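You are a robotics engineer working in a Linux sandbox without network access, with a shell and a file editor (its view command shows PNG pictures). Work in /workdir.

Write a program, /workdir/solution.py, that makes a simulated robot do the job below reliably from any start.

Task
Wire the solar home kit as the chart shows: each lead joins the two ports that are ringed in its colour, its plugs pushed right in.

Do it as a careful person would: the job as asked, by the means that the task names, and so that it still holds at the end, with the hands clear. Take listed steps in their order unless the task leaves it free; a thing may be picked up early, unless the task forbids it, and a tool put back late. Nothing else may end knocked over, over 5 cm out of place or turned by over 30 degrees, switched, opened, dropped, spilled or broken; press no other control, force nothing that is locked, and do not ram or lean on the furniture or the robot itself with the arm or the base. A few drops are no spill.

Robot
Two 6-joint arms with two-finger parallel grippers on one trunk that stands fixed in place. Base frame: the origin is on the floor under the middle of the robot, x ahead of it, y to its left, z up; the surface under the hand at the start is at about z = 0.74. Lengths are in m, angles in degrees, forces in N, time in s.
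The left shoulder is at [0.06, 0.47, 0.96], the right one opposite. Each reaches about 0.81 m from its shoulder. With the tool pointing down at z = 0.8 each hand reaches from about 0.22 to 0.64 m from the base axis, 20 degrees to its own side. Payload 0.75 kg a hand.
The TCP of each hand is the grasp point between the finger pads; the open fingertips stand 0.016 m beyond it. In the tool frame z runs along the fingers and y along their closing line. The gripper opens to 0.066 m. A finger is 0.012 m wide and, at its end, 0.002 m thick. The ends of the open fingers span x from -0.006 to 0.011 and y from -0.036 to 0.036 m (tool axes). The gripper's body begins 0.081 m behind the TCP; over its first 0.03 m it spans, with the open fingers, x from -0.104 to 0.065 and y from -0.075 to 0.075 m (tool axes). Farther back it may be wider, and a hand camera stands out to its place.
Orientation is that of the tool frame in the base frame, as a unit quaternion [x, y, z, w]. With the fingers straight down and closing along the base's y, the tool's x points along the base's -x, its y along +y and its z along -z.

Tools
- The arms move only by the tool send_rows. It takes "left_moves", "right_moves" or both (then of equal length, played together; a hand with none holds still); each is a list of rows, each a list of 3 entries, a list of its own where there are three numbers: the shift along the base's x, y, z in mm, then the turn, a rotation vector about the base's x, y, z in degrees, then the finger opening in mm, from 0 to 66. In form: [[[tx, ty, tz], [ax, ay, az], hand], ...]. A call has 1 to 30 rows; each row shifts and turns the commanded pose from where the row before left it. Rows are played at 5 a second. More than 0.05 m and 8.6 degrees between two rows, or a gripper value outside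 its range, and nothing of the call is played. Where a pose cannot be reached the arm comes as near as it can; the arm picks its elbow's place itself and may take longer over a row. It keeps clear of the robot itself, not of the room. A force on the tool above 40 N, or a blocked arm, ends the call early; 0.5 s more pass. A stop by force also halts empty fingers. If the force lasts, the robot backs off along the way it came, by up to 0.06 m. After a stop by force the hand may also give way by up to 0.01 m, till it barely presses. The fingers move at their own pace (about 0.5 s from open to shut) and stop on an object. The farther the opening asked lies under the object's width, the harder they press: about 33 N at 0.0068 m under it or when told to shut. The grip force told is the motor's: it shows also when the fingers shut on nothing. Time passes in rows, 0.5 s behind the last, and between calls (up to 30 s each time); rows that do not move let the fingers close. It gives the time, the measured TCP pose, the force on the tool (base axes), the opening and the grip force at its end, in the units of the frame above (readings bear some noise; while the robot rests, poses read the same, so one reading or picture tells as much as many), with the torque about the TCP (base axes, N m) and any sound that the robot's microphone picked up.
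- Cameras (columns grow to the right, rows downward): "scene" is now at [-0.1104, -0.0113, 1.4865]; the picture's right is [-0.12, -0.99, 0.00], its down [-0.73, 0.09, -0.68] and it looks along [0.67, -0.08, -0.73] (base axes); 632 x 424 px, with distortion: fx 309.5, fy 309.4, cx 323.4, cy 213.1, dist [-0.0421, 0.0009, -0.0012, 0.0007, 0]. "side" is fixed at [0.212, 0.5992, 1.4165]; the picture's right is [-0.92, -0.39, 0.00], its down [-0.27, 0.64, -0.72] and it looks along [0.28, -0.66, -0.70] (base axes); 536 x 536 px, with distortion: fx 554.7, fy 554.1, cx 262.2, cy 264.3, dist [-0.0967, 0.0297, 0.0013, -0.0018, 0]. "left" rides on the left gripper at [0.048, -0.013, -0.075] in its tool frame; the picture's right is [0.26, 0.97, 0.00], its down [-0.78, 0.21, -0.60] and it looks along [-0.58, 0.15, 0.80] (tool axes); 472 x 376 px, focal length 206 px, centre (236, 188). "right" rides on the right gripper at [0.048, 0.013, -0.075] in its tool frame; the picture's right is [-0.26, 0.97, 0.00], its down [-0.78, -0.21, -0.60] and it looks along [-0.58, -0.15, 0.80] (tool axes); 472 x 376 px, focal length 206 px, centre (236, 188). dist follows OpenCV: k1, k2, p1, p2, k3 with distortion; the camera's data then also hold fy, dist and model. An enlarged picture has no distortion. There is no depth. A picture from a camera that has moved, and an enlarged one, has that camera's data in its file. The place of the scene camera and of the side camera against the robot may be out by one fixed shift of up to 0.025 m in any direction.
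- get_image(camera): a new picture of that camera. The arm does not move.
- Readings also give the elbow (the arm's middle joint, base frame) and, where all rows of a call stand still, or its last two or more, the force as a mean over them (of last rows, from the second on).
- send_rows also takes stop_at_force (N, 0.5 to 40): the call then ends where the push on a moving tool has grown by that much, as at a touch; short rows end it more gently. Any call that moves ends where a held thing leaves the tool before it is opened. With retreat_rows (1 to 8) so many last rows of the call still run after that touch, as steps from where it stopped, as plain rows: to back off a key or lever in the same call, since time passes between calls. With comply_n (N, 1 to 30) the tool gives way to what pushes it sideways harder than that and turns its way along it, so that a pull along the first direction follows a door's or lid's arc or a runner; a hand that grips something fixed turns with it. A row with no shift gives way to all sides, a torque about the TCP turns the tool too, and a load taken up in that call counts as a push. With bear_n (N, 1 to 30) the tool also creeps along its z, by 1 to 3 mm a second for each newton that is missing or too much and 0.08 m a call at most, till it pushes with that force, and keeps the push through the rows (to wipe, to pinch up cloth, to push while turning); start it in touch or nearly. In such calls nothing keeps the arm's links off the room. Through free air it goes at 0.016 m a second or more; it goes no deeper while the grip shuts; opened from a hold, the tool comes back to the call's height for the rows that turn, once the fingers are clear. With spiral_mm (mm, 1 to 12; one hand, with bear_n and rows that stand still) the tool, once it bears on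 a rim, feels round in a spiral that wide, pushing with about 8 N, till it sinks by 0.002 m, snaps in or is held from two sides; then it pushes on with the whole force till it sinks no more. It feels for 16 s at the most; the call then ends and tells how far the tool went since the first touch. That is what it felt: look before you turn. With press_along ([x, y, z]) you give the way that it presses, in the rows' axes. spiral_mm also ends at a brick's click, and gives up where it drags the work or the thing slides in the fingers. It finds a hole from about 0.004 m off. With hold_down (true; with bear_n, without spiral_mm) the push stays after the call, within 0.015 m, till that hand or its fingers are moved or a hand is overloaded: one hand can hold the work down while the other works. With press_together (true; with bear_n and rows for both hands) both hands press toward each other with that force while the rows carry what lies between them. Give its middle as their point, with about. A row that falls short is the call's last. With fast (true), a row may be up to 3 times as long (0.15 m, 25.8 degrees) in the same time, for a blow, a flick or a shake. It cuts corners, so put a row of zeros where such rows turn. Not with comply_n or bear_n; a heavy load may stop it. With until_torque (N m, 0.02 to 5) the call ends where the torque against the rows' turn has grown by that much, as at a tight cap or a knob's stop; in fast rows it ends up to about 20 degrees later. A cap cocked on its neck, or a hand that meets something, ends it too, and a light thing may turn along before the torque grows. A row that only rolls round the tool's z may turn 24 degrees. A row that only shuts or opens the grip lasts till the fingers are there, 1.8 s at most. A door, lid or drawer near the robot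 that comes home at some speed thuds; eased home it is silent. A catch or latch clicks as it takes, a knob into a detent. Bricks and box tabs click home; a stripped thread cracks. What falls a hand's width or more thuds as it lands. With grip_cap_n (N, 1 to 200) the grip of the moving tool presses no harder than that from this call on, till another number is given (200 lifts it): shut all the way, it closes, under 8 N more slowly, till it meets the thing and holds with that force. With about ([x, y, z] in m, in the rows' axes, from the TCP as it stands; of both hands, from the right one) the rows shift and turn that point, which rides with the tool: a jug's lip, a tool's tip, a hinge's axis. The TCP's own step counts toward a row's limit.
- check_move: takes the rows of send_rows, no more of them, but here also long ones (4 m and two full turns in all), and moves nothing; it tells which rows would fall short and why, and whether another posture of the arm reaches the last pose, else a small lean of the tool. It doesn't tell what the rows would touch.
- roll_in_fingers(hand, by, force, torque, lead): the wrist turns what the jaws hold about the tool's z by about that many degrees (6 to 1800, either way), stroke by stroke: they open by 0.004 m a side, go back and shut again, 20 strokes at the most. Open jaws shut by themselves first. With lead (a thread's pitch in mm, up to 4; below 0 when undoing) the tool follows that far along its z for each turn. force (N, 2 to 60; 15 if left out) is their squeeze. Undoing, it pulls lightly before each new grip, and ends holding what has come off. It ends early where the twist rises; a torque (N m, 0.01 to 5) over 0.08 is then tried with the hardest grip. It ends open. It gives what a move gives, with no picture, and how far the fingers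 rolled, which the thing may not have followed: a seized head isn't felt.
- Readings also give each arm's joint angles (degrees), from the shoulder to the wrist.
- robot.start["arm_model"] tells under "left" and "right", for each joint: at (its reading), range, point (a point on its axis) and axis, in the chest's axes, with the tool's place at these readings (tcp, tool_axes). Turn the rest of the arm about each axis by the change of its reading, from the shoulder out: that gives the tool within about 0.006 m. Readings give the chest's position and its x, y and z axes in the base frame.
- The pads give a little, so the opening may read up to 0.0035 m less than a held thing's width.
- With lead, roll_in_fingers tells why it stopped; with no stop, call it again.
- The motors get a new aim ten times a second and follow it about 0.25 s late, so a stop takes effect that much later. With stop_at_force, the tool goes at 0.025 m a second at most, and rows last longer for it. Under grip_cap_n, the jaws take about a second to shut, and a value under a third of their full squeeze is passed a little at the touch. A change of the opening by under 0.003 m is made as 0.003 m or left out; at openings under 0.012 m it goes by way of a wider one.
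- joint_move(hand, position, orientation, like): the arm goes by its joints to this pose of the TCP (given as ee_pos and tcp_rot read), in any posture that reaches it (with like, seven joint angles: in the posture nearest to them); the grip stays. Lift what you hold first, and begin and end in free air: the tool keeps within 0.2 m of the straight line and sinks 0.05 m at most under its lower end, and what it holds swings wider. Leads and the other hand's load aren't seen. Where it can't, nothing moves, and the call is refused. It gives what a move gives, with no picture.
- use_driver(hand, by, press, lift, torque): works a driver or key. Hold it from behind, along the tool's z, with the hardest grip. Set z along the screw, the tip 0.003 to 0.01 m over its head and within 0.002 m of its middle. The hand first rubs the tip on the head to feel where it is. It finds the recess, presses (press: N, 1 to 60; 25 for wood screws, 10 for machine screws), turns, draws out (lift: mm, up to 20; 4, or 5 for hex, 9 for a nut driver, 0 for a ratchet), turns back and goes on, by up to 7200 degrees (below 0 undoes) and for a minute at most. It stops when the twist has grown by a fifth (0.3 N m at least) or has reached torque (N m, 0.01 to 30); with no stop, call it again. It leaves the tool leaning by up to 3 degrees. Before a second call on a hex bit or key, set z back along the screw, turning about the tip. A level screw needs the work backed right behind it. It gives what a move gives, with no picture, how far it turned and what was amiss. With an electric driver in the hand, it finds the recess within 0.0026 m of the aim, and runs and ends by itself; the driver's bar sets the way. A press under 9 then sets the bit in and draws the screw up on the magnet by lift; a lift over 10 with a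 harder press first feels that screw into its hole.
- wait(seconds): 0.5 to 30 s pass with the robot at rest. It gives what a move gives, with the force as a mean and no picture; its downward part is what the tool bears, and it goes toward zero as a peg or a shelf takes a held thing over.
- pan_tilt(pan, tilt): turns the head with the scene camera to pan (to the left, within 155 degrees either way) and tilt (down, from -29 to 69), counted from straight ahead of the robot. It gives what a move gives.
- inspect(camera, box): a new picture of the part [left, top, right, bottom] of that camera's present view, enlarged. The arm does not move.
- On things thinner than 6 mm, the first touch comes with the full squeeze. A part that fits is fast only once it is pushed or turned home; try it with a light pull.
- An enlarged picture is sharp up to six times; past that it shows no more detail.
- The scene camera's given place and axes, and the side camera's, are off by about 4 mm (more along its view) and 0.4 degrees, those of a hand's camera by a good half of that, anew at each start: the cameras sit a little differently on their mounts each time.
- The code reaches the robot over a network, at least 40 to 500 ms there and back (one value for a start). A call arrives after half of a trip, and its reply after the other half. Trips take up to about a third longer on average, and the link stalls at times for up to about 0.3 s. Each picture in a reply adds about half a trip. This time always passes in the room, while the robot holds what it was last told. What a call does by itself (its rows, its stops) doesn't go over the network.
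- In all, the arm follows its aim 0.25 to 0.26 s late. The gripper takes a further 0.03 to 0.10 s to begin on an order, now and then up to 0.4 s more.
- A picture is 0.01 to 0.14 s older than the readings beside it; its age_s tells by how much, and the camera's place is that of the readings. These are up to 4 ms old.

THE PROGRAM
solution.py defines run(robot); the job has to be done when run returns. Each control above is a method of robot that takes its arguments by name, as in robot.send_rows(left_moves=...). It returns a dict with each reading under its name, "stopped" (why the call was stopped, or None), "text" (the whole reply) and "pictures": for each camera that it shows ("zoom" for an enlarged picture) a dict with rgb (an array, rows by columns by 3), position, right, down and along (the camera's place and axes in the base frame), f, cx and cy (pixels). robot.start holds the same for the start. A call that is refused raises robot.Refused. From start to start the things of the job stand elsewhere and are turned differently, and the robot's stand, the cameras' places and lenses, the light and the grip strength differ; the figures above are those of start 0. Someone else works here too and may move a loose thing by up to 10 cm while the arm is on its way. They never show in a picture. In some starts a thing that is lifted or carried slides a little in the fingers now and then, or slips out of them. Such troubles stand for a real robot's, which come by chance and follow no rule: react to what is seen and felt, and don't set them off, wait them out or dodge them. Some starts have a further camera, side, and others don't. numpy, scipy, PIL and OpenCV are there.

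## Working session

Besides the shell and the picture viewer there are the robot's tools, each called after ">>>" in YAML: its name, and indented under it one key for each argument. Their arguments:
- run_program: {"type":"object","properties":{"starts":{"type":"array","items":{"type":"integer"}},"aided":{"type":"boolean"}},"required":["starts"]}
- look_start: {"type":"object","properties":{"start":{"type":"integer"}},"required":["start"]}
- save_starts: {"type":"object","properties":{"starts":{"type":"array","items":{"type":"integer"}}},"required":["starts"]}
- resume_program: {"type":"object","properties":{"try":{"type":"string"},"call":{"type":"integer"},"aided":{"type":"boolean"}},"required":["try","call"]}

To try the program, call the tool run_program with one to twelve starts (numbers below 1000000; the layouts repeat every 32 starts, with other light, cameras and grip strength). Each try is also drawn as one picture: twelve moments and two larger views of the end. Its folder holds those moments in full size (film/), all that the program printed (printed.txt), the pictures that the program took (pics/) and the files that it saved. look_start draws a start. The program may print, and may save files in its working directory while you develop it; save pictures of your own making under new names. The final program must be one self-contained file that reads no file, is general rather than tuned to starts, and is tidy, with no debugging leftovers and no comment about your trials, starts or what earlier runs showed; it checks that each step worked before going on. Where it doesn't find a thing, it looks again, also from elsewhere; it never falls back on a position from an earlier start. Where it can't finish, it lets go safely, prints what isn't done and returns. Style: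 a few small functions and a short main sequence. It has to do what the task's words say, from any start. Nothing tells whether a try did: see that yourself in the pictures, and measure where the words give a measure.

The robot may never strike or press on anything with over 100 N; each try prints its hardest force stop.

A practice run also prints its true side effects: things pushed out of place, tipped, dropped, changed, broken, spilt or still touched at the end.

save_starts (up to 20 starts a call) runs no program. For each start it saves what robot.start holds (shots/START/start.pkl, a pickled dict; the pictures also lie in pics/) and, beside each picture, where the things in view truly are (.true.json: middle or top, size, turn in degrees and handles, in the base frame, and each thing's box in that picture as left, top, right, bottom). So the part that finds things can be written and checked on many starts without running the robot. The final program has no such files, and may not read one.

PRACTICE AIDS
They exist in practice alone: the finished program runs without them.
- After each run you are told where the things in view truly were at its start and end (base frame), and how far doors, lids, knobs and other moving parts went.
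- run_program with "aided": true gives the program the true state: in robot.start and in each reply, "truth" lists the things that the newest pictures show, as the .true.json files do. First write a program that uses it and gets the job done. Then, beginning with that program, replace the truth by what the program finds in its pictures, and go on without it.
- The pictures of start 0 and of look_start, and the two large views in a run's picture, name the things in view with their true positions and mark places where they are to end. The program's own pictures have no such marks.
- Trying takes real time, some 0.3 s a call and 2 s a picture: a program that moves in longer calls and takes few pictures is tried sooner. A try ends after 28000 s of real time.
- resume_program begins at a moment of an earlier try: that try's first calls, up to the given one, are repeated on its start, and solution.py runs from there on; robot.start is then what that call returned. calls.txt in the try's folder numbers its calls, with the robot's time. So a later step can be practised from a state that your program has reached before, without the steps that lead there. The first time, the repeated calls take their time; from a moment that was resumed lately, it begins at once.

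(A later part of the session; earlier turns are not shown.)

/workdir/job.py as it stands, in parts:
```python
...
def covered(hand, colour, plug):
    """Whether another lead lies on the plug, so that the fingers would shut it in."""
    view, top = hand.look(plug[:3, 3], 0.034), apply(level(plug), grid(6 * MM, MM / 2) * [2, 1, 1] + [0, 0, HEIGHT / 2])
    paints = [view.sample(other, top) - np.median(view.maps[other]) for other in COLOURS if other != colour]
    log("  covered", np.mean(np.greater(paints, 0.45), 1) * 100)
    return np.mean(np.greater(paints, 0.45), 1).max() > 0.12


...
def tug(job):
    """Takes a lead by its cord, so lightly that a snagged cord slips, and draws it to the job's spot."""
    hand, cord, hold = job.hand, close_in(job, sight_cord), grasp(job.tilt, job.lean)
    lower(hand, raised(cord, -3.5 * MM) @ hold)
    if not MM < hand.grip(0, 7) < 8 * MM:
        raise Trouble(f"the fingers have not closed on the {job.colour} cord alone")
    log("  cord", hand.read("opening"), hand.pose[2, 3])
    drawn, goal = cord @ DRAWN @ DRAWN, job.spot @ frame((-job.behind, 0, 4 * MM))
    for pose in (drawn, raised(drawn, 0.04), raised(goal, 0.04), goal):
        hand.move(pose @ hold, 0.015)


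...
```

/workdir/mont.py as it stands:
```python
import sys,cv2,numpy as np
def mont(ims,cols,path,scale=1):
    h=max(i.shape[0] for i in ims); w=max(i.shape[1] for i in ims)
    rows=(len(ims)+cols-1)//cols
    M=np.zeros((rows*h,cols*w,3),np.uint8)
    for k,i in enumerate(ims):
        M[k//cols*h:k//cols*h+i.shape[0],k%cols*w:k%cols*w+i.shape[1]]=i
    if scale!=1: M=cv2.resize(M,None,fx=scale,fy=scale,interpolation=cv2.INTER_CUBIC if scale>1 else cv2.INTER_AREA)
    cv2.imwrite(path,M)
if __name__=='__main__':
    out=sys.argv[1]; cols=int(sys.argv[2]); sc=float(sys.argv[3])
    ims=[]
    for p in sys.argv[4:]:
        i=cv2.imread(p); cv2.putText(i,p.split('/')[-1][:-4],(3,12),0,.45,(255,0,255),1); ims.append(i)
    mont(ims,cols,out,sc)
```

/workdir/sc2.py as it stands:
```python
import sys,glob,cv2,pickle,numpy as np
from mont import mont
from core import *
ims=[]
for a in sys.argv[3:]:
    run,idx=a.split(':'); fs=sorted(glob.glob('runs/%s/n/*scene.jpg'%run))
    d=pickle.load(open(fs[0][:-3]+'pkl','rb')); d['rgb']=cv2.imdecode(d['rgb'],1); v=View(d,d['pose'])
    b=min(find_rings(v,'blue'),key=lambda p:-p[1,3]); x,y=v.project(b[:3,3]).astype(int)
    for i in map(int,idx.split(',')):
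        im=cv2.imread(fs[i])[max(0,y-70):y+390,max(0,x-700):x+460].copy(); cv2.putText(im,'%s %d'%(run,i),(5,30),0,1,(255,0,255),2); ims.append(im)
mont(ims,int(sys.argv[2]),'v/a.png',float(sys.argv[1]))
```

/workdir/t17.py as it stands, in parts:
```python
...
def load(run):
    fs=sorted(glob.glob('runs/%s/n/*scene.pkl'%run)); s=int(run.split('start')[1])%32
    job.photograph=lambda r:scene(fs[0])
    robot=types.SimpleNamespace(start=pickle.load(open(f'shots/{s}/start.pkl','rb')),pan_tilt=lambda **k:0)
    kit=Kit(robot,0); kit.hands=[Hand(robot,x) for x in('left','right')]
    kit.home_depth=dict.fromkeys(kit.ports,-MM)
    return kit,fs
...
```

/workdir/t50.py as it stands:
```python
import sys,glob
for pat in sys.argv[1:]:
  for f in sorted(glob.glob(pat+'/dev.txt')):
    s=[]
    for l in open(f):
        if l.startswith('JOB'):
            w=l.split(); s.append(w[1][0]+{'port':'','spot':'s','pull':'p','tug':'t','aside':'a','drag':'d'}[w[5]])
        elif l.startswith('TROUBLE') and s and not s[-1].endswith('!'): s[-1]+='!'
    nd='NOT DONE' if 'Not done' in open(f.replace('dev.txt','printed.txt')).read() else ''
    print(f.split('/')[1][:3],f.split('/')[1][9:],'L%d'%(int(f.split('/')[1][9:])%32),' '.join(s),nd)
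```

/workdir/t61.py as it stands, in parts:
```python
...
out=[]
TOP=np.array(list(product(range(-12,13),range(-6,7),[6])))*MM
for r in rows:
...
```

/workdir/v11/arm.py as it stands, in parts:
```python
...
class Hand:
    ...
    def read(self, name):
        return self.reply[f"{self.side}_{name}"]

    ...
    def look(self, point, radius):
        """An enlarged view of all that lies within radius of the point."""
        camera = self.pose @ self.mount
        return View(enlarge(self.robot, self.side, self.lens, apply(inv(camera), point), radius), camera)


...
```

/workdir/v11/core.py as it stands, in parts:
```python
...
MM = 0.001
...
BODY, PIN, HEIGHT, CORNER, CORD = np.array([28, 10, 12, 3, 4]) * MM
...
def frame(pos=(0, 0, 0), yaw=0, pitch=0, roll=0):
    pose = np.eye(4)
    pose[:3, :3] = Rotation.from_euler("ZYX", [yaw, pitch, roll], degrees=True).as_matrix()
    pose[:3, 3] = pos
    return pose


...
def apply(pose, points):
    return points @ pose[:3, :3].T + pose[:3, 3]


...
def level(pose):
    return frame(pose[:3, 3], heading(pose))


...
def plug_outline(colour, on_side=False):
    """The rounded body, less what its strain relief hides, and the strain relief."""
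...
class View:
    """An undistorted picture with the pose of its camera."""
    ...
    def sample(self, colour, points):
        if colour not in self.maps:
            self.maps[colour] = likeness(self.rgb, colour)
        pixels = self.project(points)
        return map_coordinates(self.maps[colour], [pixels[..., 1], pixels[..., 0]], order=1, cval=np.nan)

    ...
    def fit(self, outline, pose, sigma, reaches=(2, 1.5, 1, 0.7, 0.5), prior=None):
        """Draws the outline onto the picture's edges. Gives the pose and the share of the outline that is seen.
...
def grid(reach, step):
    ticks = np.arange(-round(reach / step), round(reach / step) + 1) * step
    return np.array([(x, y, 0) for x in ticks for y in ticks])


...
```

>>> run_program:
  starts: [696,633,728,760,665,697,575,558]

```text
start 696: the program ran to its end; ended at 1510 s after 1052 calls; force stops 1, the hardest at 48 N; side effects: none; picture: runs/051_start696/film.png
truly, at the start (base frame, m): yellow test lead middle [0.334, -0.041, 0.743]; yellow plug middle [0.315, 0.129, 0.746], turned 3.0 degrees; yellow plug middle [0.369, -0.208, 0.746], turned -165.0 degrees; red test lead middle [0.41, 0.025, 0.744]; red plug middle [0.353, 0.183, 0.746], turned 12.0 degrees; red plug middle [0.423, -0.134, 0.746], turned 157.0 degrees; blue test lead middle [0.379, -0.139, 0.743]; blue plug middle [0.365, 0.031, 0.746], turned 6.0 degrees; blue plug middle [0.385, -0.309, 0.746], turned -179.0 degrees; green test lead middle [0.323, -0.122, 0.743]; green plug middle [0.301, 0.047, 0.746], turned 7.0 degrees; green plug middle [0.344, -0.291, 0.746], turned -175.0 degrees; white test lead middle [0.402, -0.044, 0.743]; white plug middle [0.406, 0.121, 0.746], turned 10.0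 degrees; white plug middle [0.401, -0.211, 0.746], turned -166.0 degrees; wiring chart middle [0.633, -0.047, 0.904], turned -90.0 degrees
truly, at the end (base frame, m): yellow test lead middle [0.368, 0.078, 0.759]; yellow plug middle [0.38, 0.184, 0.772], turned 59.0 degrees; yellow plug middle [0.438, -0.016, 0.772], turned -91.0 degrees; red test lead middle [0.345, 0.01, 0.762]; red plug middle [0.43, 0.071, 0.772], turned -171.0 degrees; red plug middle [0.438, -0.05, 0.772], turned 91.0 degrees; blue test lead middle [0.351, -0.13, 0.758]; blue plug middle [0.438, -0.082, 0.772], turned -90.0 degrees; blue plug middle [0.432, -0.216, 0.772], turned -97.0 degrees; green test lead middle [0.344, -0.188, 0.759]; green plug middle [0.438, -0.116, 0.772], turned -90.0 degrees; green plug middle [0.415, -0.291, 0.772], turned -110.0 degrees; white test lead middle [0.335, -0.227, 0.755]; white plug middle [0.437, -0.149, 0.772], turned -90.0 degrees; white plug middle [0.375, -0.357, 0.772], turned -128.0 degrees; lantern cell middle [0.251, -0.681, 0.756], turned -90.0 degrees
truly, parts that move: white flat box right front ear turns from 90 (shut) to 0 (open) degrees: -0 at the start, -0 to -0 on the way, -0 at the end
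something keeps the fingers off the plug
another lead lies on the yellow plug
stopped in row 5 (left hand): the force on the tool passed its limit at 48 N (the readings are from after the stop); the commanded pose is now the measured one
something keeps the fingers off the plug
the yellow plug does not lie as it seemed to
another lead lies on the red plug

start 633: the program ran to its end; ended at 928 s after 676 calls; force stops 0; side effects: none; picture: runs/051_start633/film.png
truly, at the start (base frame, m): yellow test lead middle [0.379, 0.013, 0.743]; yellow plug middle [0.377, 0.183, 0.746], turned 1.0 degrees; yellow plug middle [0.381, -0.158, 0.746], turned -179.0 degrees; red test lead middle [0.445, 0.112, 0.743]; red plug middle [0.404, 0.276, 0.746], turned 10.0 degrees; red plug middle [0.471, -0.05, 0.746], turned 169.0 degrees; blue test lead middle [0.414, -0.091, 0.743]; blue plug middle [0.423, 0.079, 0.746], turned -3.0 degrees; blue plug middle [0.403, -0.262, 0.746], turned 177.0 degrees; green test lead middle [0.326, -0.069, 0.743]; green plug middle [0.346, 0.1, 0.746], turned -7.0 degrees; green plug middle [0.305, -0.239, 0.746], turned 173.0 degrees; white test lead middle [0.468, -0.017, 0.744]; white plug middle [0.457, 0.148, 0.746], turned 21.0 degrees; white plug middle [0.455, -0.187, 0.746], turned -179.0 degrees; wiring chart middle [0.678, -0.022, 0.904], turned -87.0 degrees
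truly, at the end (base frame, m): yellow test lead middle [0.383, 0.111, 0.759]; yellow plug middle [0.43, 0.234, 0.772], turned -55.0 degrees; yellow plug middle [0.488, 0.034, 0.772], turned -90.0 degrees; red test lead middle [0.395, 0.057, 0.76]; red plug middle [0.481, 0.121, 0.772], turned 142.0 degrees; red plug middle [0.488, 0.0, 0.772], turned -88.0 degrees; blue test lead middle [0.397, -0.092, 0.757]; blue plug middle [0.488, -0.033, 0.772], turned -89.0 degrees; blue plug middle [0.483, -0.166, 0.772], turned -96.0 degrees; green test lead middle [0.393, -0.14, 0.76]; green plug middle [0.488, -0.066, 0.773], turned -90.0 degrees; green plug middle [0.465, -0.241, 0.772], turned -110.0 degrees; white test lead middle [0.392, -0.171, 0.758]; white plug middle [0.487, -0.099, 0.772], turned -91.0 degrees; white plug middle [0.425, -0.307, 0.772], turned -128.0 degrees; lantern cell middle [0.301, -0.631, 0.756], turned -90.0 degrees
truly, parts that move: white flat box right front ear turns from 90 (shut) to 0 (open) degrees: -0 at the start, -0 to -0 on the way, -0 at the end

start 728: the program ran to its end; ended at 923 s after 762 calls; force stops 0; side effects: none; picture: runs/051_start728/film.png
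truly, at the start (base frame, m): yellow test lead middle [0.334, -0.041, 0.743]; yellow plug middle [0.315, 0.129, 0.746], turned 3.0 degrees; yellow plug middle [0.369, -0.208, 0.746], turned -165.0 degrees; red test lead middle [0.41, 0.025, 0.744]; red plug middle [0.353, 0.183, 0.746], turned 12.0 degrees; red plug middle [0.423, -0.134, 0.746], turned 157.0 degrees; blue test lead middle [0.379, -0.139, 0.743]; blue plug middle [0.365, 0.031, 0.746], turned 6.0 degrees; blue plug middle [0.385, -0.309, 0.746], turned -179.0 degrees; green test lead middle [0.323, -0.122, 0.743]; green plug middle [0.301, 0.047, 0.746], turned 7.0 degrees; green plug middle [0.344, -0.291, 0.746], turned -175.0 degrees; white test lead middle [0.402, -0.044, 0.743]; white plug middle [0.406, 0.121, 0.746], turned 10.0 degrees; white plug middle [0.401, -0.211, 0.746], turned -166.0 degrees; wiring chart middle [0.633, -0.047, 0.904], turned -90.0 degrees
truly, at the end (base frame, m): yellow test lead middle [0.334, 0.062, 0.759]; yellow plug middle [0.38, 0.184, 0.772], turned -56.0 degrees; yellow plug middle [0.438, -0.016, 0.771], turned -90.0 degrees; red test lead middle [0.351, 0.024, 0.762]; red plug middle [0.431, 0.071, 0.772], turned 152.0 degrees; red plug middle [0.437, -0.05, 0.771], turned -84.0 degrees; blue test lead middle [0.348, -0.136, 0.756]; blue plug middle [0.438, -0.082, 0.772], turned -90.0 degrees; blue plug middle [0.433, -0.216, 0.772], turned -96.0 degrees; green test lead middle [0.344, -0.186, 0.759]; green plug middle [0.437, -0.115, 0.773], turned -92.0 degrees; green plug middle [0.415, -0.29, 0.773], turned -110.0 degrees; white test lead middle [0.339, -0.222, 0.755]; white plug middle [0.437, -0.148, 0.772], turned -92.0 degrees; white plug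 middle [0.375, -0.357, 0.772], turned -128.0 degrees; lantern cell middle [0.251, -0.681, 0.756], turned -90.0 degrees
truly, parts that move: white flat box right side turns from 90 (shut) to 0 (open) degrees: 0 at the start, 0 to 0 on the way, 0 at the end; white flat box right front ear turns from 90 (shut) to 0 (open) degrees: -0 at the start, -0 to -0 on the way, -0 at the end
something keeps the fingers off the plug

start 760: the program ran to its end; ended at 1039 s after 775 calls; force stops 0; side effects: none; picture: runs/051_start760/film.png
truly, at the start (base frame, m): yellow test lead middle [0.334, -0.041, 0.743]; yellow plug middle [0.315, 0.129, 0.746], turned 3.0 degrees; yellow plug middle [0.369, -0.208, 0.746], turned -165.0 degrees; red test lead middle [0.41, 0.025, 0.744]; red plug middle [0.353, 0.183, 0.746], turned 12.0 degrees; red plug middle [0.423, -0.134, 0.746], turned 157.0 degrees; blue test lead middle [0.379, -0.139, 0.743]; blue plug middle [0.365, 0.031, 0.746], turned 6.0 degrees; blue plug middle [0.385, -0.309, 0.746], turned -179.0 degrees; green test lead middle [0.323, -0.122, 0.743]; green plug middle [0.301, 0.047, 0.746], turned 7.0 degrees; green plug middle [0.344, -0.291, 0.746], turned -175.0 degrees; white test lead middle [0.402, -0.044, 0.743]; white plug middle [0.406, 0.121, 0.746], turned 10.0 degrees; white plug middle [0.401, -0.211, 0.746], turned -166.0 degrees; wiring chart middle [0.633, -0.047, 0.904], turned -90.0 degrees
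truly, at the end (base frame, m): yellow test lead middle [0.335, 0.059, 0.758]; yellow plug middle [0.38, 0.184, 0.773], turned -56.0 degrees; yellow plug middle [0.438, -0.016, 0.772], turned -90.0 degrees; red test lead middle [0.348, 0.023, 0.761]; red plug middle [0.43, 0.071, 0.773], turned 37.0 degrees; red plug middle [0.438, -0.049, 0.772], turned -91.0 degrees; blue test lead middle [0.348, -0.136, 0.757]; blue plug middle [0.438, -0.083, 0.773], turned -90.0 degrees; blue plug middle [0.433, -0.216, 0.772], turned -96.0 degrees; green test lead middle [0.345, -0.186, 0.758]; green plug middle [0.437, -0.115, 0.772], turned -91.0 degrees; green plug middle [0.416, -0.291, 0.772], turned -110.0 degrees; white test lead middle [0.338, -0.222, 0.755]; white plug middle [0.437, -0.149, 0.772], turned -90.0 degrees; white plug middle [0.375, -0.357, 0.772], turned -128.0 degrees; lantern cell middle [0.251, -0.681, 0.756], turned -90.0 degrees
truly, parts that move: white flat box right front ear turns from 90 (shut) to 0 (open) degrees: -0 at the start, -0 to -0 on the way, -0 at the end
something holds the left hand back
something keeps the fingers off the plug
something keeps the fingers off the plug
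stopped in row 8 (left hand): the held thing left the tool; the commanded pose is now the measured one

start 665: the program ran to its end; ended at 827 s after 639 calls; force stops 0; side effects: none; picture: runs/051_start665/film.png
truly, at the start (base frame, m): yellow test lead middle [0.379, 0.013, 0.743]; yellow plug middle [0.377, 0.183, 0.746], turned 1.0 degrees; yellow plug middle [0.381, -0.158, 0.746], turned -179.0 degrees; red test lead middle [0.445, 0.112, 0.743]; red plug middle [0.404, 0.276, 0.746], turned 10.0 degrees; red plug middle [0.471, -0.05, 0.746], turned 169.0 degrees; blue test lead middle [0.414, -0.091, 0.743]; blue plug middle [0.423, 0.079, 0.746], turned -3.0 degrees; blue plug middle [0.403, -0.262, 0.746], turned 177.0 degrees; green test lead middle [0.326, -0.069, 0.743]; green plug middle [0.346, 0.1, 0.746], turned -7.0 degrees; green plug middle [0.305, -0.239, 0.746], turned 173.0 degrees; white test lead middle [0.468, -0.017, 0.744]; white plug middle [0.457, 0.148, 0.746], turned 21.0 degrees; white plug middle [0.455, -0.187, 0.746], turned -179.0 degrees; wiring chart middle [0.678, -0.022, 0.904], turned -87.0 degrees
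truly, at the end (base frame, m): yellow test lead middle [0.383, 0.111, 0.757]; yellow plug middle [0.43, 0.234, 0.771], turned -55.0 degrees; yellow plug middle [0.488, 0.034, 0.772], turned -90.0 degrees; red test lead middle [0.395, 0.056, 0.76]; red plug middle [0.481, 0.121, 0.772], turned -175.0 degrees; red plug middle [0.488, 0.0, 0.772], turned -88.0 degrees; blue test lead middle [0.397, -0.09, 0.756]; blue plug middle [0.488, -0.032, 0.771], turned -91.0 degrees; blue plug middle [0.483, -0.166, 0.772], turned -96.0 degrees; green test lead middle [0.393, -0.14, 0.759]; green plug middle [0.488, -0.065, 0.772], turned -90.0 degrees; green plug middle [0.466, -0.241, 0.772], turned -110.0 degrees; white test lead middle [0.391, -0.171, 0.758]; white plug middle [0.487, -0.099, 0.772], turned -90.0 degrees; white plug middle [0.425, -0.307, 0.772], turned -128.0 degrees; lantern cell middle [0.301, -0.631, 0.756], turned -90.0 degrees
truly, parts that move: white flat box right front ear turns from 90 (shut) to 0 (open) degrees: -0 at the start, -0 to -0 on the way, -0 at the end

start 697: the program ran to its end; ended at 825 s after 655 calls; force stops 0; side effects: none; picture: runs/051_start697/film.png
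truly, at the start (base frame, m): yellow test lead middle [0.379, 0.013, 0.743]; yellow plug middle [0.377, 0.183, 0.746], turned 1.0 degrees; yellow plug middle [0.381, -0.158, 0.746], turned -179.0 degrees; red test lead middle [0.445, 0.112, 0.743]; red plug middle [0.404, 0.276, 0.746], turned 10.0 degrees; red plug middle [0.471, -0.05, 0.746], turned 169.0 degrees; blue test lead middle [0.414, -0.091, 0.743]; blue plug middle [0.423, 0.079, 0.746], turned -3.0 degrees; blue plug middle [0.403, -0.262, 0.746], turned 177.0 degrees; green test lead middle [0.326, -0.069, 0.743]; green plug middle [0.346, 0.1, 0.746], turned -7.0 degrees; green plug middle [0.305, -0.239, 0.746], turned 173.0 degrees; white test lead middle [0.468, -0.017, 0.744]; white plug middle [0.457, 0.148, 0.746], turned 21.0 degrees; white plug middle [0.455, -0.187, 0.746], turned -179.0 degrees; wiring chart middle [0.678, -0.022, 0.904], turned -87.0 degrees
truly, at the end (base frame, m): yellow test lead middle [0.383, 0.111, 0.759]; yellow plug middle [0.43, 0.234, 0.772], turned -55.0 degrees; yellow plug middle [0.488, 0.033, 0.772], turned -90.0 degrees; red test lead middle [0.394, 0.056, 0.76]; red plug middle [0.481, 0.121, 0.772], turned 166.0 degrees; red plug middle [0.488, 0.001, 0.772], turned -88.0 degrees; blue test lead middle [0.397, -0.092, 0.757]; blue plug middle [0.487, -0.033, 0.773], turned -90.0 degrees; blue plug middle [0.483, -0.166, 0.772], turned -95.0 degrees; green test lead middle [0.393, -0.139, 0.759]; green plug middle [0.488, -0.065, 0.772], turned -90.0 degrees; green plug middle [0.465, -0.24, 0.772], turned -110.0 degrees; white test lead middle [0.392, -0.17, 0.758]; white plug middle [0.487, -0.098, 0.772], turned -91.0 degrees; white plug middle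 [0.425, -0.307, 0.772], turned -128.0 degrees; lantern cell middle [0.301, -0.631, 0.756], turned -90.0 degrees
truly, parts that move: white flat box right front ear turns from 90 (shut) to 0 (open) degrees: -0 at the start, -0 to -0 on the way, -0 at the end

start 575: the program ran to its end; ended at 929 s after 806 calls; force stops 0; side effects: none; picture: runs/051_start575/film.png
truly, at the start (base frame, m): yellow test lead middle [0.401, 0.07, 0.743]; yellow plug middle [0.422, 0.239, 0.746], turned -7.0 degrees; yellow plug middle [0.379, -0.099, 0.746], turned 173.0 degrees; red test lead middle [0.321, 0.129, 0.743]; red plug middle [0.31, 0.299, 0.746], turned 3.0 degrees; red plug middle [0.33, -0.041, 0.746], turned -177.0 degrees; blue test lead middle [0.412, -0.052, 0.743]; blue plug middle [0.425, 0.119, 0.746], turned -5.0 degrees; blue plug middle [0.398, -0.222, 0.746], turned 176.0 degrees; green test lead middle [0.357, -0.014, 0.743]; green plug middle [0.353, 0.156, 0.746], turned 1.0 degrees; green plug middle [0.36, -0.185, 0.746], turned -179.0 degrees; white test lead middle [0.46, 0.029, 0.743]; white plug middle [0.468, 0.199, 0.746], turned -3.0 degrees; white plug middle [0.451, -0.142, 0.746], turned 177.0 degrees; wiring chart middle [0.692, 0.06, 0.904], turned -92.0 degrees
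truly, at the end (base frame, m): yellow test lead middle [0.385, 0.163, 0.755]; yellow plug middle [0.43, 0.284, 0.772], turned 85.0 degrees; yellow plug middle [0.488, 0.084, 0.772], turned 129.0 degrees; red test lead middle [0.395, 0.106, 0.757]; red plug middle [0.481, 0.171, 0.772], turned -82.0 degrees; red plug middle [0.488, 0.051, 0.772], turned -90.0 degrees; blue test lead middle [0.398, -0.035, 0.757]; blue plug middle [0.487, 0.018, 0.772], turned -90.0 degrees; blue plug middle [0.483, -0.116, 0.772], turned -96.0 degrees; green test lead middle [0.394, -0.089, 0.758]; green plug middle [0.488, -0.016, 0.772], turned -90.0 degrees; green plug middle [0.466, -0.191, 0.772], turned -110.0 degrees; white test lead middle [0.409, -0.136, 0.756]; white plug middle [0.488, -0.049, 0.772], turned -90.0 degrees; white plug middle [0.425, -0.257, 0.772], turned -128.0 degrees; lantern cell middle [0.301, -0.581, 0.756], turned -90.0 degrees
truly, parts that move: white flat box right front ear turns from 90 (shut) to 0 (open) degrees: -0 at the start, -0 to -0 on the way, -0 at the end

start 558: the program ran to its end; ended at 1010 s after 822 calls; force stops 0; side effects: none; picture: runs/051_start558/film.png
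truly, at the start (base frame, m): yellow test lead middle [0.325, -0.038, 0.743]; yellow plug middle [0.308, 0.132, 0.746], turned 5.0 degrees; yellow plug middle [0.341, -0.208, 0.746], turned -175.0 degrees; red test lead middle [0.253, -0.026, 0.744]; red plug middle [0.24, 0.144, 0.746], turned 4.0 degrees; red plug middle [0.267, -0.197, 0.746], turned -170.0 degrees; blue test lead middle [0.369, -0.122, 0.743]; blue plug middle [0.367, 0.049, 0.746], turned 0.0 degrees; blue plug middle [0.369, -0.292, 0.746], turned -180.0 degrees; green test lead middle [0.284, -0.202, 0.743]; green plug middle [0.236, -0.039, 0.746], turned 6.0 degrees; green plug middle [0.337, -0.365, 0.746], turned -164.0 degrees; white test lead middle [0.383, -0.049, 0.743]; white plug middle [0.381, 0.122, 0.746], turned 0.0 degrees; white plug middle [0.383, -0.219, 0.746], turned -180.0 degrees; wiring chart middle [0.62, -0.202, 0.904], turned -90.0 degrees
truly, at the end (base frame, m): yellow test lead middle [0.334, 0.063, 0.755]; yellow plug middle [0.38, 0.184, 0.772], turned -55.0 degrees; yellow plug middle [0.438, -0.016, 0.772], turned -90.0 degrees; red test lead middle [0.361, 0.021, 0.759]; red plug middle [0.431, 0.071, 0.772], turned -82.0 degrees; red plug middle [0.438, -0.05, 0.772], turned 90.0 degrees; blue test lead middle [0.347, -0.144, 0.758]; blue plug middle [0.438, -0.082, 0.772], turned -90.0 degrees; blue plug middle [0.433, -0.216, 0.772], turned -96.0 degrees; green test lead middle [0.343, -0.189, 0.759]; green plug middle [0.438, -0.116, 0.772], turned -89.0 degrees; green plug middle [0.416, -0.291, 0.772], turned -110.0 degrees; white test lead middle [0.334, -0.229, 0.756]; white plug middle [0.437, -0.149, 0.773], turned -90.0 degrees; white plug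 middle [0.375, -0.357, 0.772], turned -128.0 degrees; lantern cell middle [0.251, -0.681, 0.756], turned -90.0 degrees
truly, parts that move: white flat box right front ear turns from 90 (shut) to 0 (open) degrees: -0 at the start, -0 to -0 on the way, -0 at the end
the fingers have not closed on the green plug alone
the fingers have not closed on the green plug alone
the fingers have not closed on the green plug alone
```

```bash
cd /workdir; python3 t50.py 'runs/051*'; python3 t52.py 'runs/051*' 2>/dev/null | grep -v anch; grep -h "_cord\|  cord" runs/051*/dev.txt | awk '/_cord/{printf "%s ",$2} /  cord/{print $2,$3}' | head -30; grep "JOB\|TROUBLE\|covered\|STOP" runs/051_start696/dev.txt | cut -c1-100 | sed -n 8,48p
```

```text
051 558 L14 w w bp b b gp g! gt gs g! g! g g yp y y rp rp r r 
051 575 L31 w w bp b b b b gp gs g g yp y y r r 
051 633 L25 w w bp bs b b g g rd r r yp y y 
051 665 L25 w w bp bs b b g g rd r r yp y y 
051 696 L24 w w bp b b gp! gd gs g g rp r r yp! yd! yp yp y y! ys! r! rt r ys y 
051 697 L25 w w bp bs b b g g rd r r yp y y 
051 728 L24 w w bp b b gp! gd g g rp r r yp yp y y y 
051 760 L24 w w bp b b gp! gd g! gt g g rp r r yp yp! yp y y 
139 jobs
051_start696 yellow drag None 0 None None ['r-1'] tug stopped in row 5 (left hand): the force on the tool passed
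[('558', 'g', '', []), ('696', 'r', '', []), ('760', 'g', '', [])]
score=1.00 score=1.00 score=1.00 0.0061 0.7402384284055102
score=1.00 score=1.00 score=1.00 0.0024 0.7406386551115087
score=1.00 score=1.00 score=1.00 0.0028 0.7413701340211918
score=1.00 score=1.00 score=1.00 0.0032 0.7434447971978777
score=1.00 score=1.00 score=1.00 0.0028 0.7396537264558821
score=1.00 score=1.00 score=1.00 0.003 0.741054835582051
score=1.00 score=1.00 score=1.00 0.0029 0.7408732344649448
score=1.00 score=1.00 score=1.00 0.0029 0.7417157112548755
score=1.00 score=1.00 score=1.00 0.0032 0.7429235180954205
score=1.00 score=1.00 score=1.00 0.0027 0.7448081417913316
JOB green left 10 0 pull c9.8
  covered [0. 0. 0. 0.]
TROUBLE carry something keeps the fingers off the plug
JOB green left 0 0 drag c14.8
JOB green left 20 0 spot -212 0 c18.8
  covered [0.3 0.  0.  1.8]
JOB green right 20 0 port -212 0 c3.8
JOB green right 20 0 port -33 0 c2.4
JOB red left 20 0 pull c0.4
JOB red left 20 0 port 33 -16 c11.2
  covered [0.  0.  0.  0.8]
JOB red left 20 0 port 155 0 c1.6
JOB yellow left 10 0 pull c5.7
  covered [15.7  0.   0.   0.5]
TROUBLE carry another lead lies on the yellow plug
JOB yellow left 0 0 drag c7.5
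STOP stopped in row 5 (left hand): the force on the tool passed its limit at 48 N (the readings are 
TROUBLE tug stopped in row 5 (left hand): the force on the tool passed its limit at 48 N (the readin
JOB yellow left 0 0 pull c2.7
JOB yellow left 20 0 pull c22.4
JOB yellow right 20 -8 port 66 0 c4.1
JOB yellow left 10 24 port 274 0 c15.9
  covered [0.  0.  0.  6.1]
TROUBLE carry something keeps the fingers off the plug
JOB yellow left 0 24 spot 274 0 c23.0
TROUBLE carry the yellow plug does not lie as it seemed to
JOB red left 30 0 port 33 -8 c20.3
  covered [ 0.   0.   0.  58.7]
TROUBLE carry another lead lies on the red plug
JOB red left 10 0 tug c6.2
JOB red left 20 0 port 33 -16 c4.3
JOB yellow left -15 16 spot 274 0 c14.9
JOB yellow left 20 8 port 274 0 c3.7
```

```bash
cd /workdir && grep -A22 "JOB yellow left 0 0 drag" runs/051_start696/dev.txt | cut -c1-120 | head -20; python3 sc2.py 0.5 3 051_start696:13,15,16,17,18,19 && cp v/a.png v/b.png && n=$(grep -A6 "JOB yellow left 0 0 drag" runs/051_start696/dev.txt | grep _cord | cut -c1-8) && python3 mont.py v/c.png 3 1 $(for k in $n; do echo runs/051_start696/n/$k.jpg; done) && python3 -c "
import cv2,numpy as np
from mont import mont
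mont([cv2.imread('v/b.png'),cv2.imread('v/c.png')],1,'v/a.png',0.8)"
```

```text
JOB yellow left 0 0 drag c7.5
    lag l [ 0.2 -1.4 -0.3  0.2  0.   0.3]
    lag l [ 0.2 -1.3 -0.3  0.  -0.2  0.3]
213_cord score=1.00 at=[ 0.   1.5  0.   0.   0.  -5. ]
    lag l [ 0.1 -1.1 -0.6  0.  -0.1 -0.3]
214_cord score=1.00 at=[ 0.  -0.5  0.   0.   0.  -0. ]
    lag l [ 0.  -1.  -0.7 -0.   0.4 -0.3]
215_cord score=1.00 at=[ 0.   0.5  0.   0.   0.  -0. ]
    lag l [-0.  -1.1 -0.7  0.   0.4 -0.2]
  down [ 0.1  0.3  0.4  0.  -0.   0.2] [-1.2, 3.4, 2.7]
  cord 0.0028 0.7396537264558821
    lag l [ 0.1 -1.  -1.1 -0.1  0.4  0.3]
    lag l [ 0.2 -1.6 -0.3  0.2  0.1  0.1]
    lag l [ 0.1  0.1 -0.3 -0.  -0.4  0.4]
STOP stopped in row 5 (left hand): the force on the tool passed its limit at 48 N (the readings are from after the stop)
NB lag [0. 0. 0. 0. 0. 0.] [-1.6, -0.3, 7.4]
    relaxed [-2.9, 3.0, 10.8] [ 0.1  0.2 -0.3 -0.  -0.5  0.4] None
TROUBLE tug stopped in row 5 (left hand): the force on the tool passed its limit at 48 N (the readings are from after th
    lag l [ 0.  -0.  -0.3 -0.  -0.   0.1]
    lag l [-0.2 -0.1 -0.5  0.2  0.3 -0.4]
```

View /workdir/v/a.png

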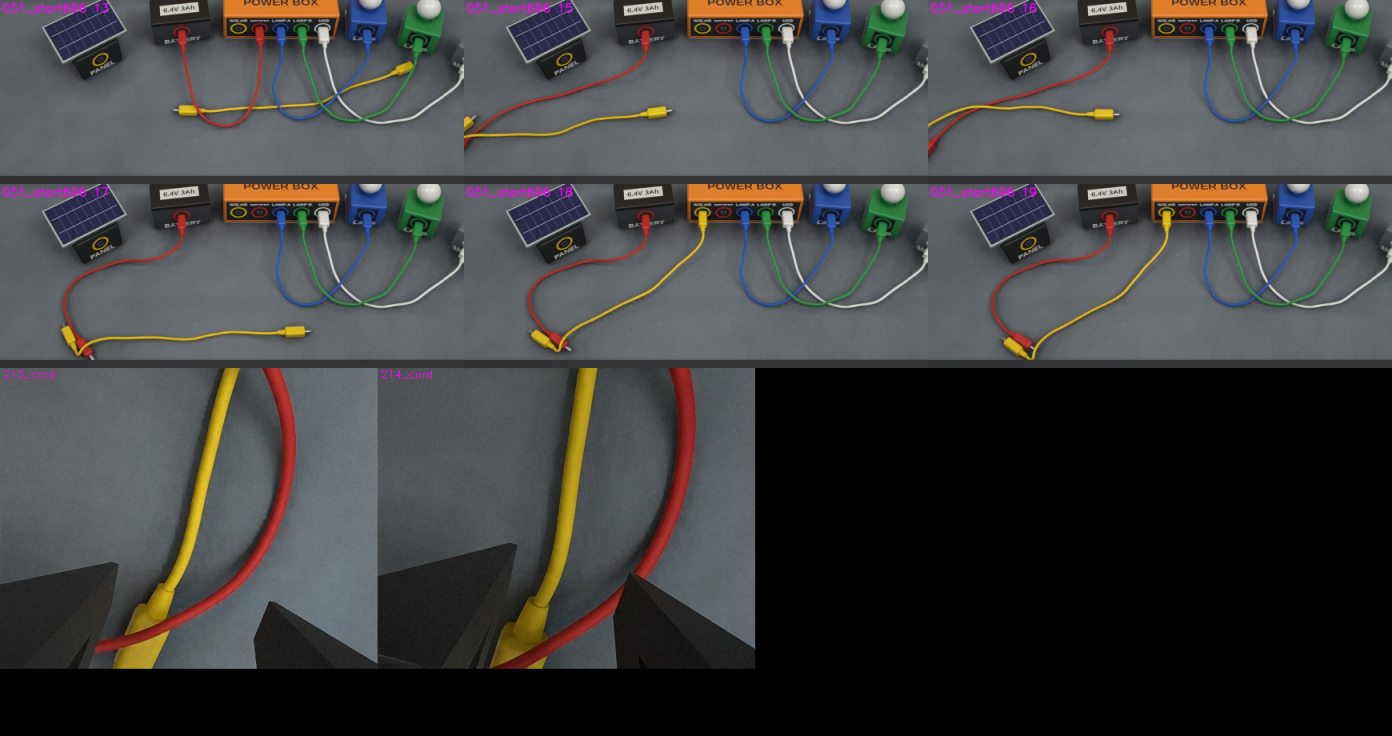

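```bash
cd /workdir && sed -i 's/range(-12,13),range(-6,7)/range(-2,13),range(-6,7)/; s/\[:44\]/[:30]/' t61.py && python3 t61.py 'runs/039*' 'runs/04[01456]*' 'runs/05[01]*'; python3 - <<'P'
import pickle,glob,re,numpy as np
from core import *
L=open('runs/051_start696/dev.txt').read().split('\n')
i=[k for k,l in enumerate(L) if 'covered [15.7' in l][0]
n=[l for l in L[:i] if '_plug ' in l][-1].split()[0]
d=pickle.load(open('runs/051_start696/n/%s.pkl'%n,'rb')); v=View(d,d['pose'])
pose,seen=v.fit(plug_outline('yellow'),level(d['last']),(10,10,5,10,10,10))
for lo in (-12,-4,-2,0): print('\n696',lo,np.mean(v.sample('red',apply(level(pose),np.array(list(product(range(lo,13),range(-6,7),[6])))*MM))>.5),end='')
P
```

```text
379
0.49 622 r w 9.2   | 0.33 575 b w 5.4 !  | 0.29 632 g r 13.7   | 0.29 312 y r 12.4   | 0.28 312 y r 5.1  LOST | 0.27 633 r y 5.3  LOST | 0.26 696 g r 11.2   | 0.26 184 g y 16.0 !  | 0.25 280 g r 10.4 !  | 0.25 216 g r 8.5   | 0.24 696 y r 8.6   | 0.24 664 g r 7.7   | 0.24 600 y r 6.8  LOST | 0.24 531 y b 6.1 !  | 0.22 696 y r 6.2  LOST | 0.19 184 r w 4.1   | 0.19 184 g w 15.3 ! LOST | 0.17 280 y w 3.5   | 0.12 664 y w 2.3   | 0.11 541 r w 2.3   | 0.11 184 b r 13.0 !  | 0.09 558 r w 6.3   | 0.08 558 y w 4.0   | 0.08 532 g y 6.6   | 0.08 184 b w 9.7   | 0.08 140 g y 5.4   | 0.07 558 y w 2.6   | 0.07 248 b r 15.8   | 0.07 144 g y 8.9   | 0.06 696 b r 15.3   | 
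696 -12 0.1476923076923077
696 -4 0.04524886877828054
696 -2 0.015384615384615385
696 0 0.0
```

```bash
cd /workdir && python3 - <<'P'
s=open('job.py').read()
def rep(a,b):
    global s
    assert s.count(a)==1,(s.count(a),a)
    s=s.replace(a,b)
rep('''    view, top = hand.look(plug[:3, 3], 0.034), apply(level(plug), grid(6 * MM, MM / 2) * [2, 1, 1] + [0, 0, HEIGHT / 2])
''','''    view, top = hand.look(plug[:3, 3], 0.034), apply(level(plug), grid(6 * MM, MM / 2) + [5 * MM, 0, HEIGHT / 2])
''')
rep("1).max() > 0.12","1).max() > 0.16")
rep("job.spot @ frame((-job.behind, 0, 4 * MM))","job.spot @ frame((-job.behind, 0, 0.01))")
open('job.py','w').write(s)
P
./build.sh arm.py job.py; cp core.py arm.py job.py v11/
```

```text
(no output)
```

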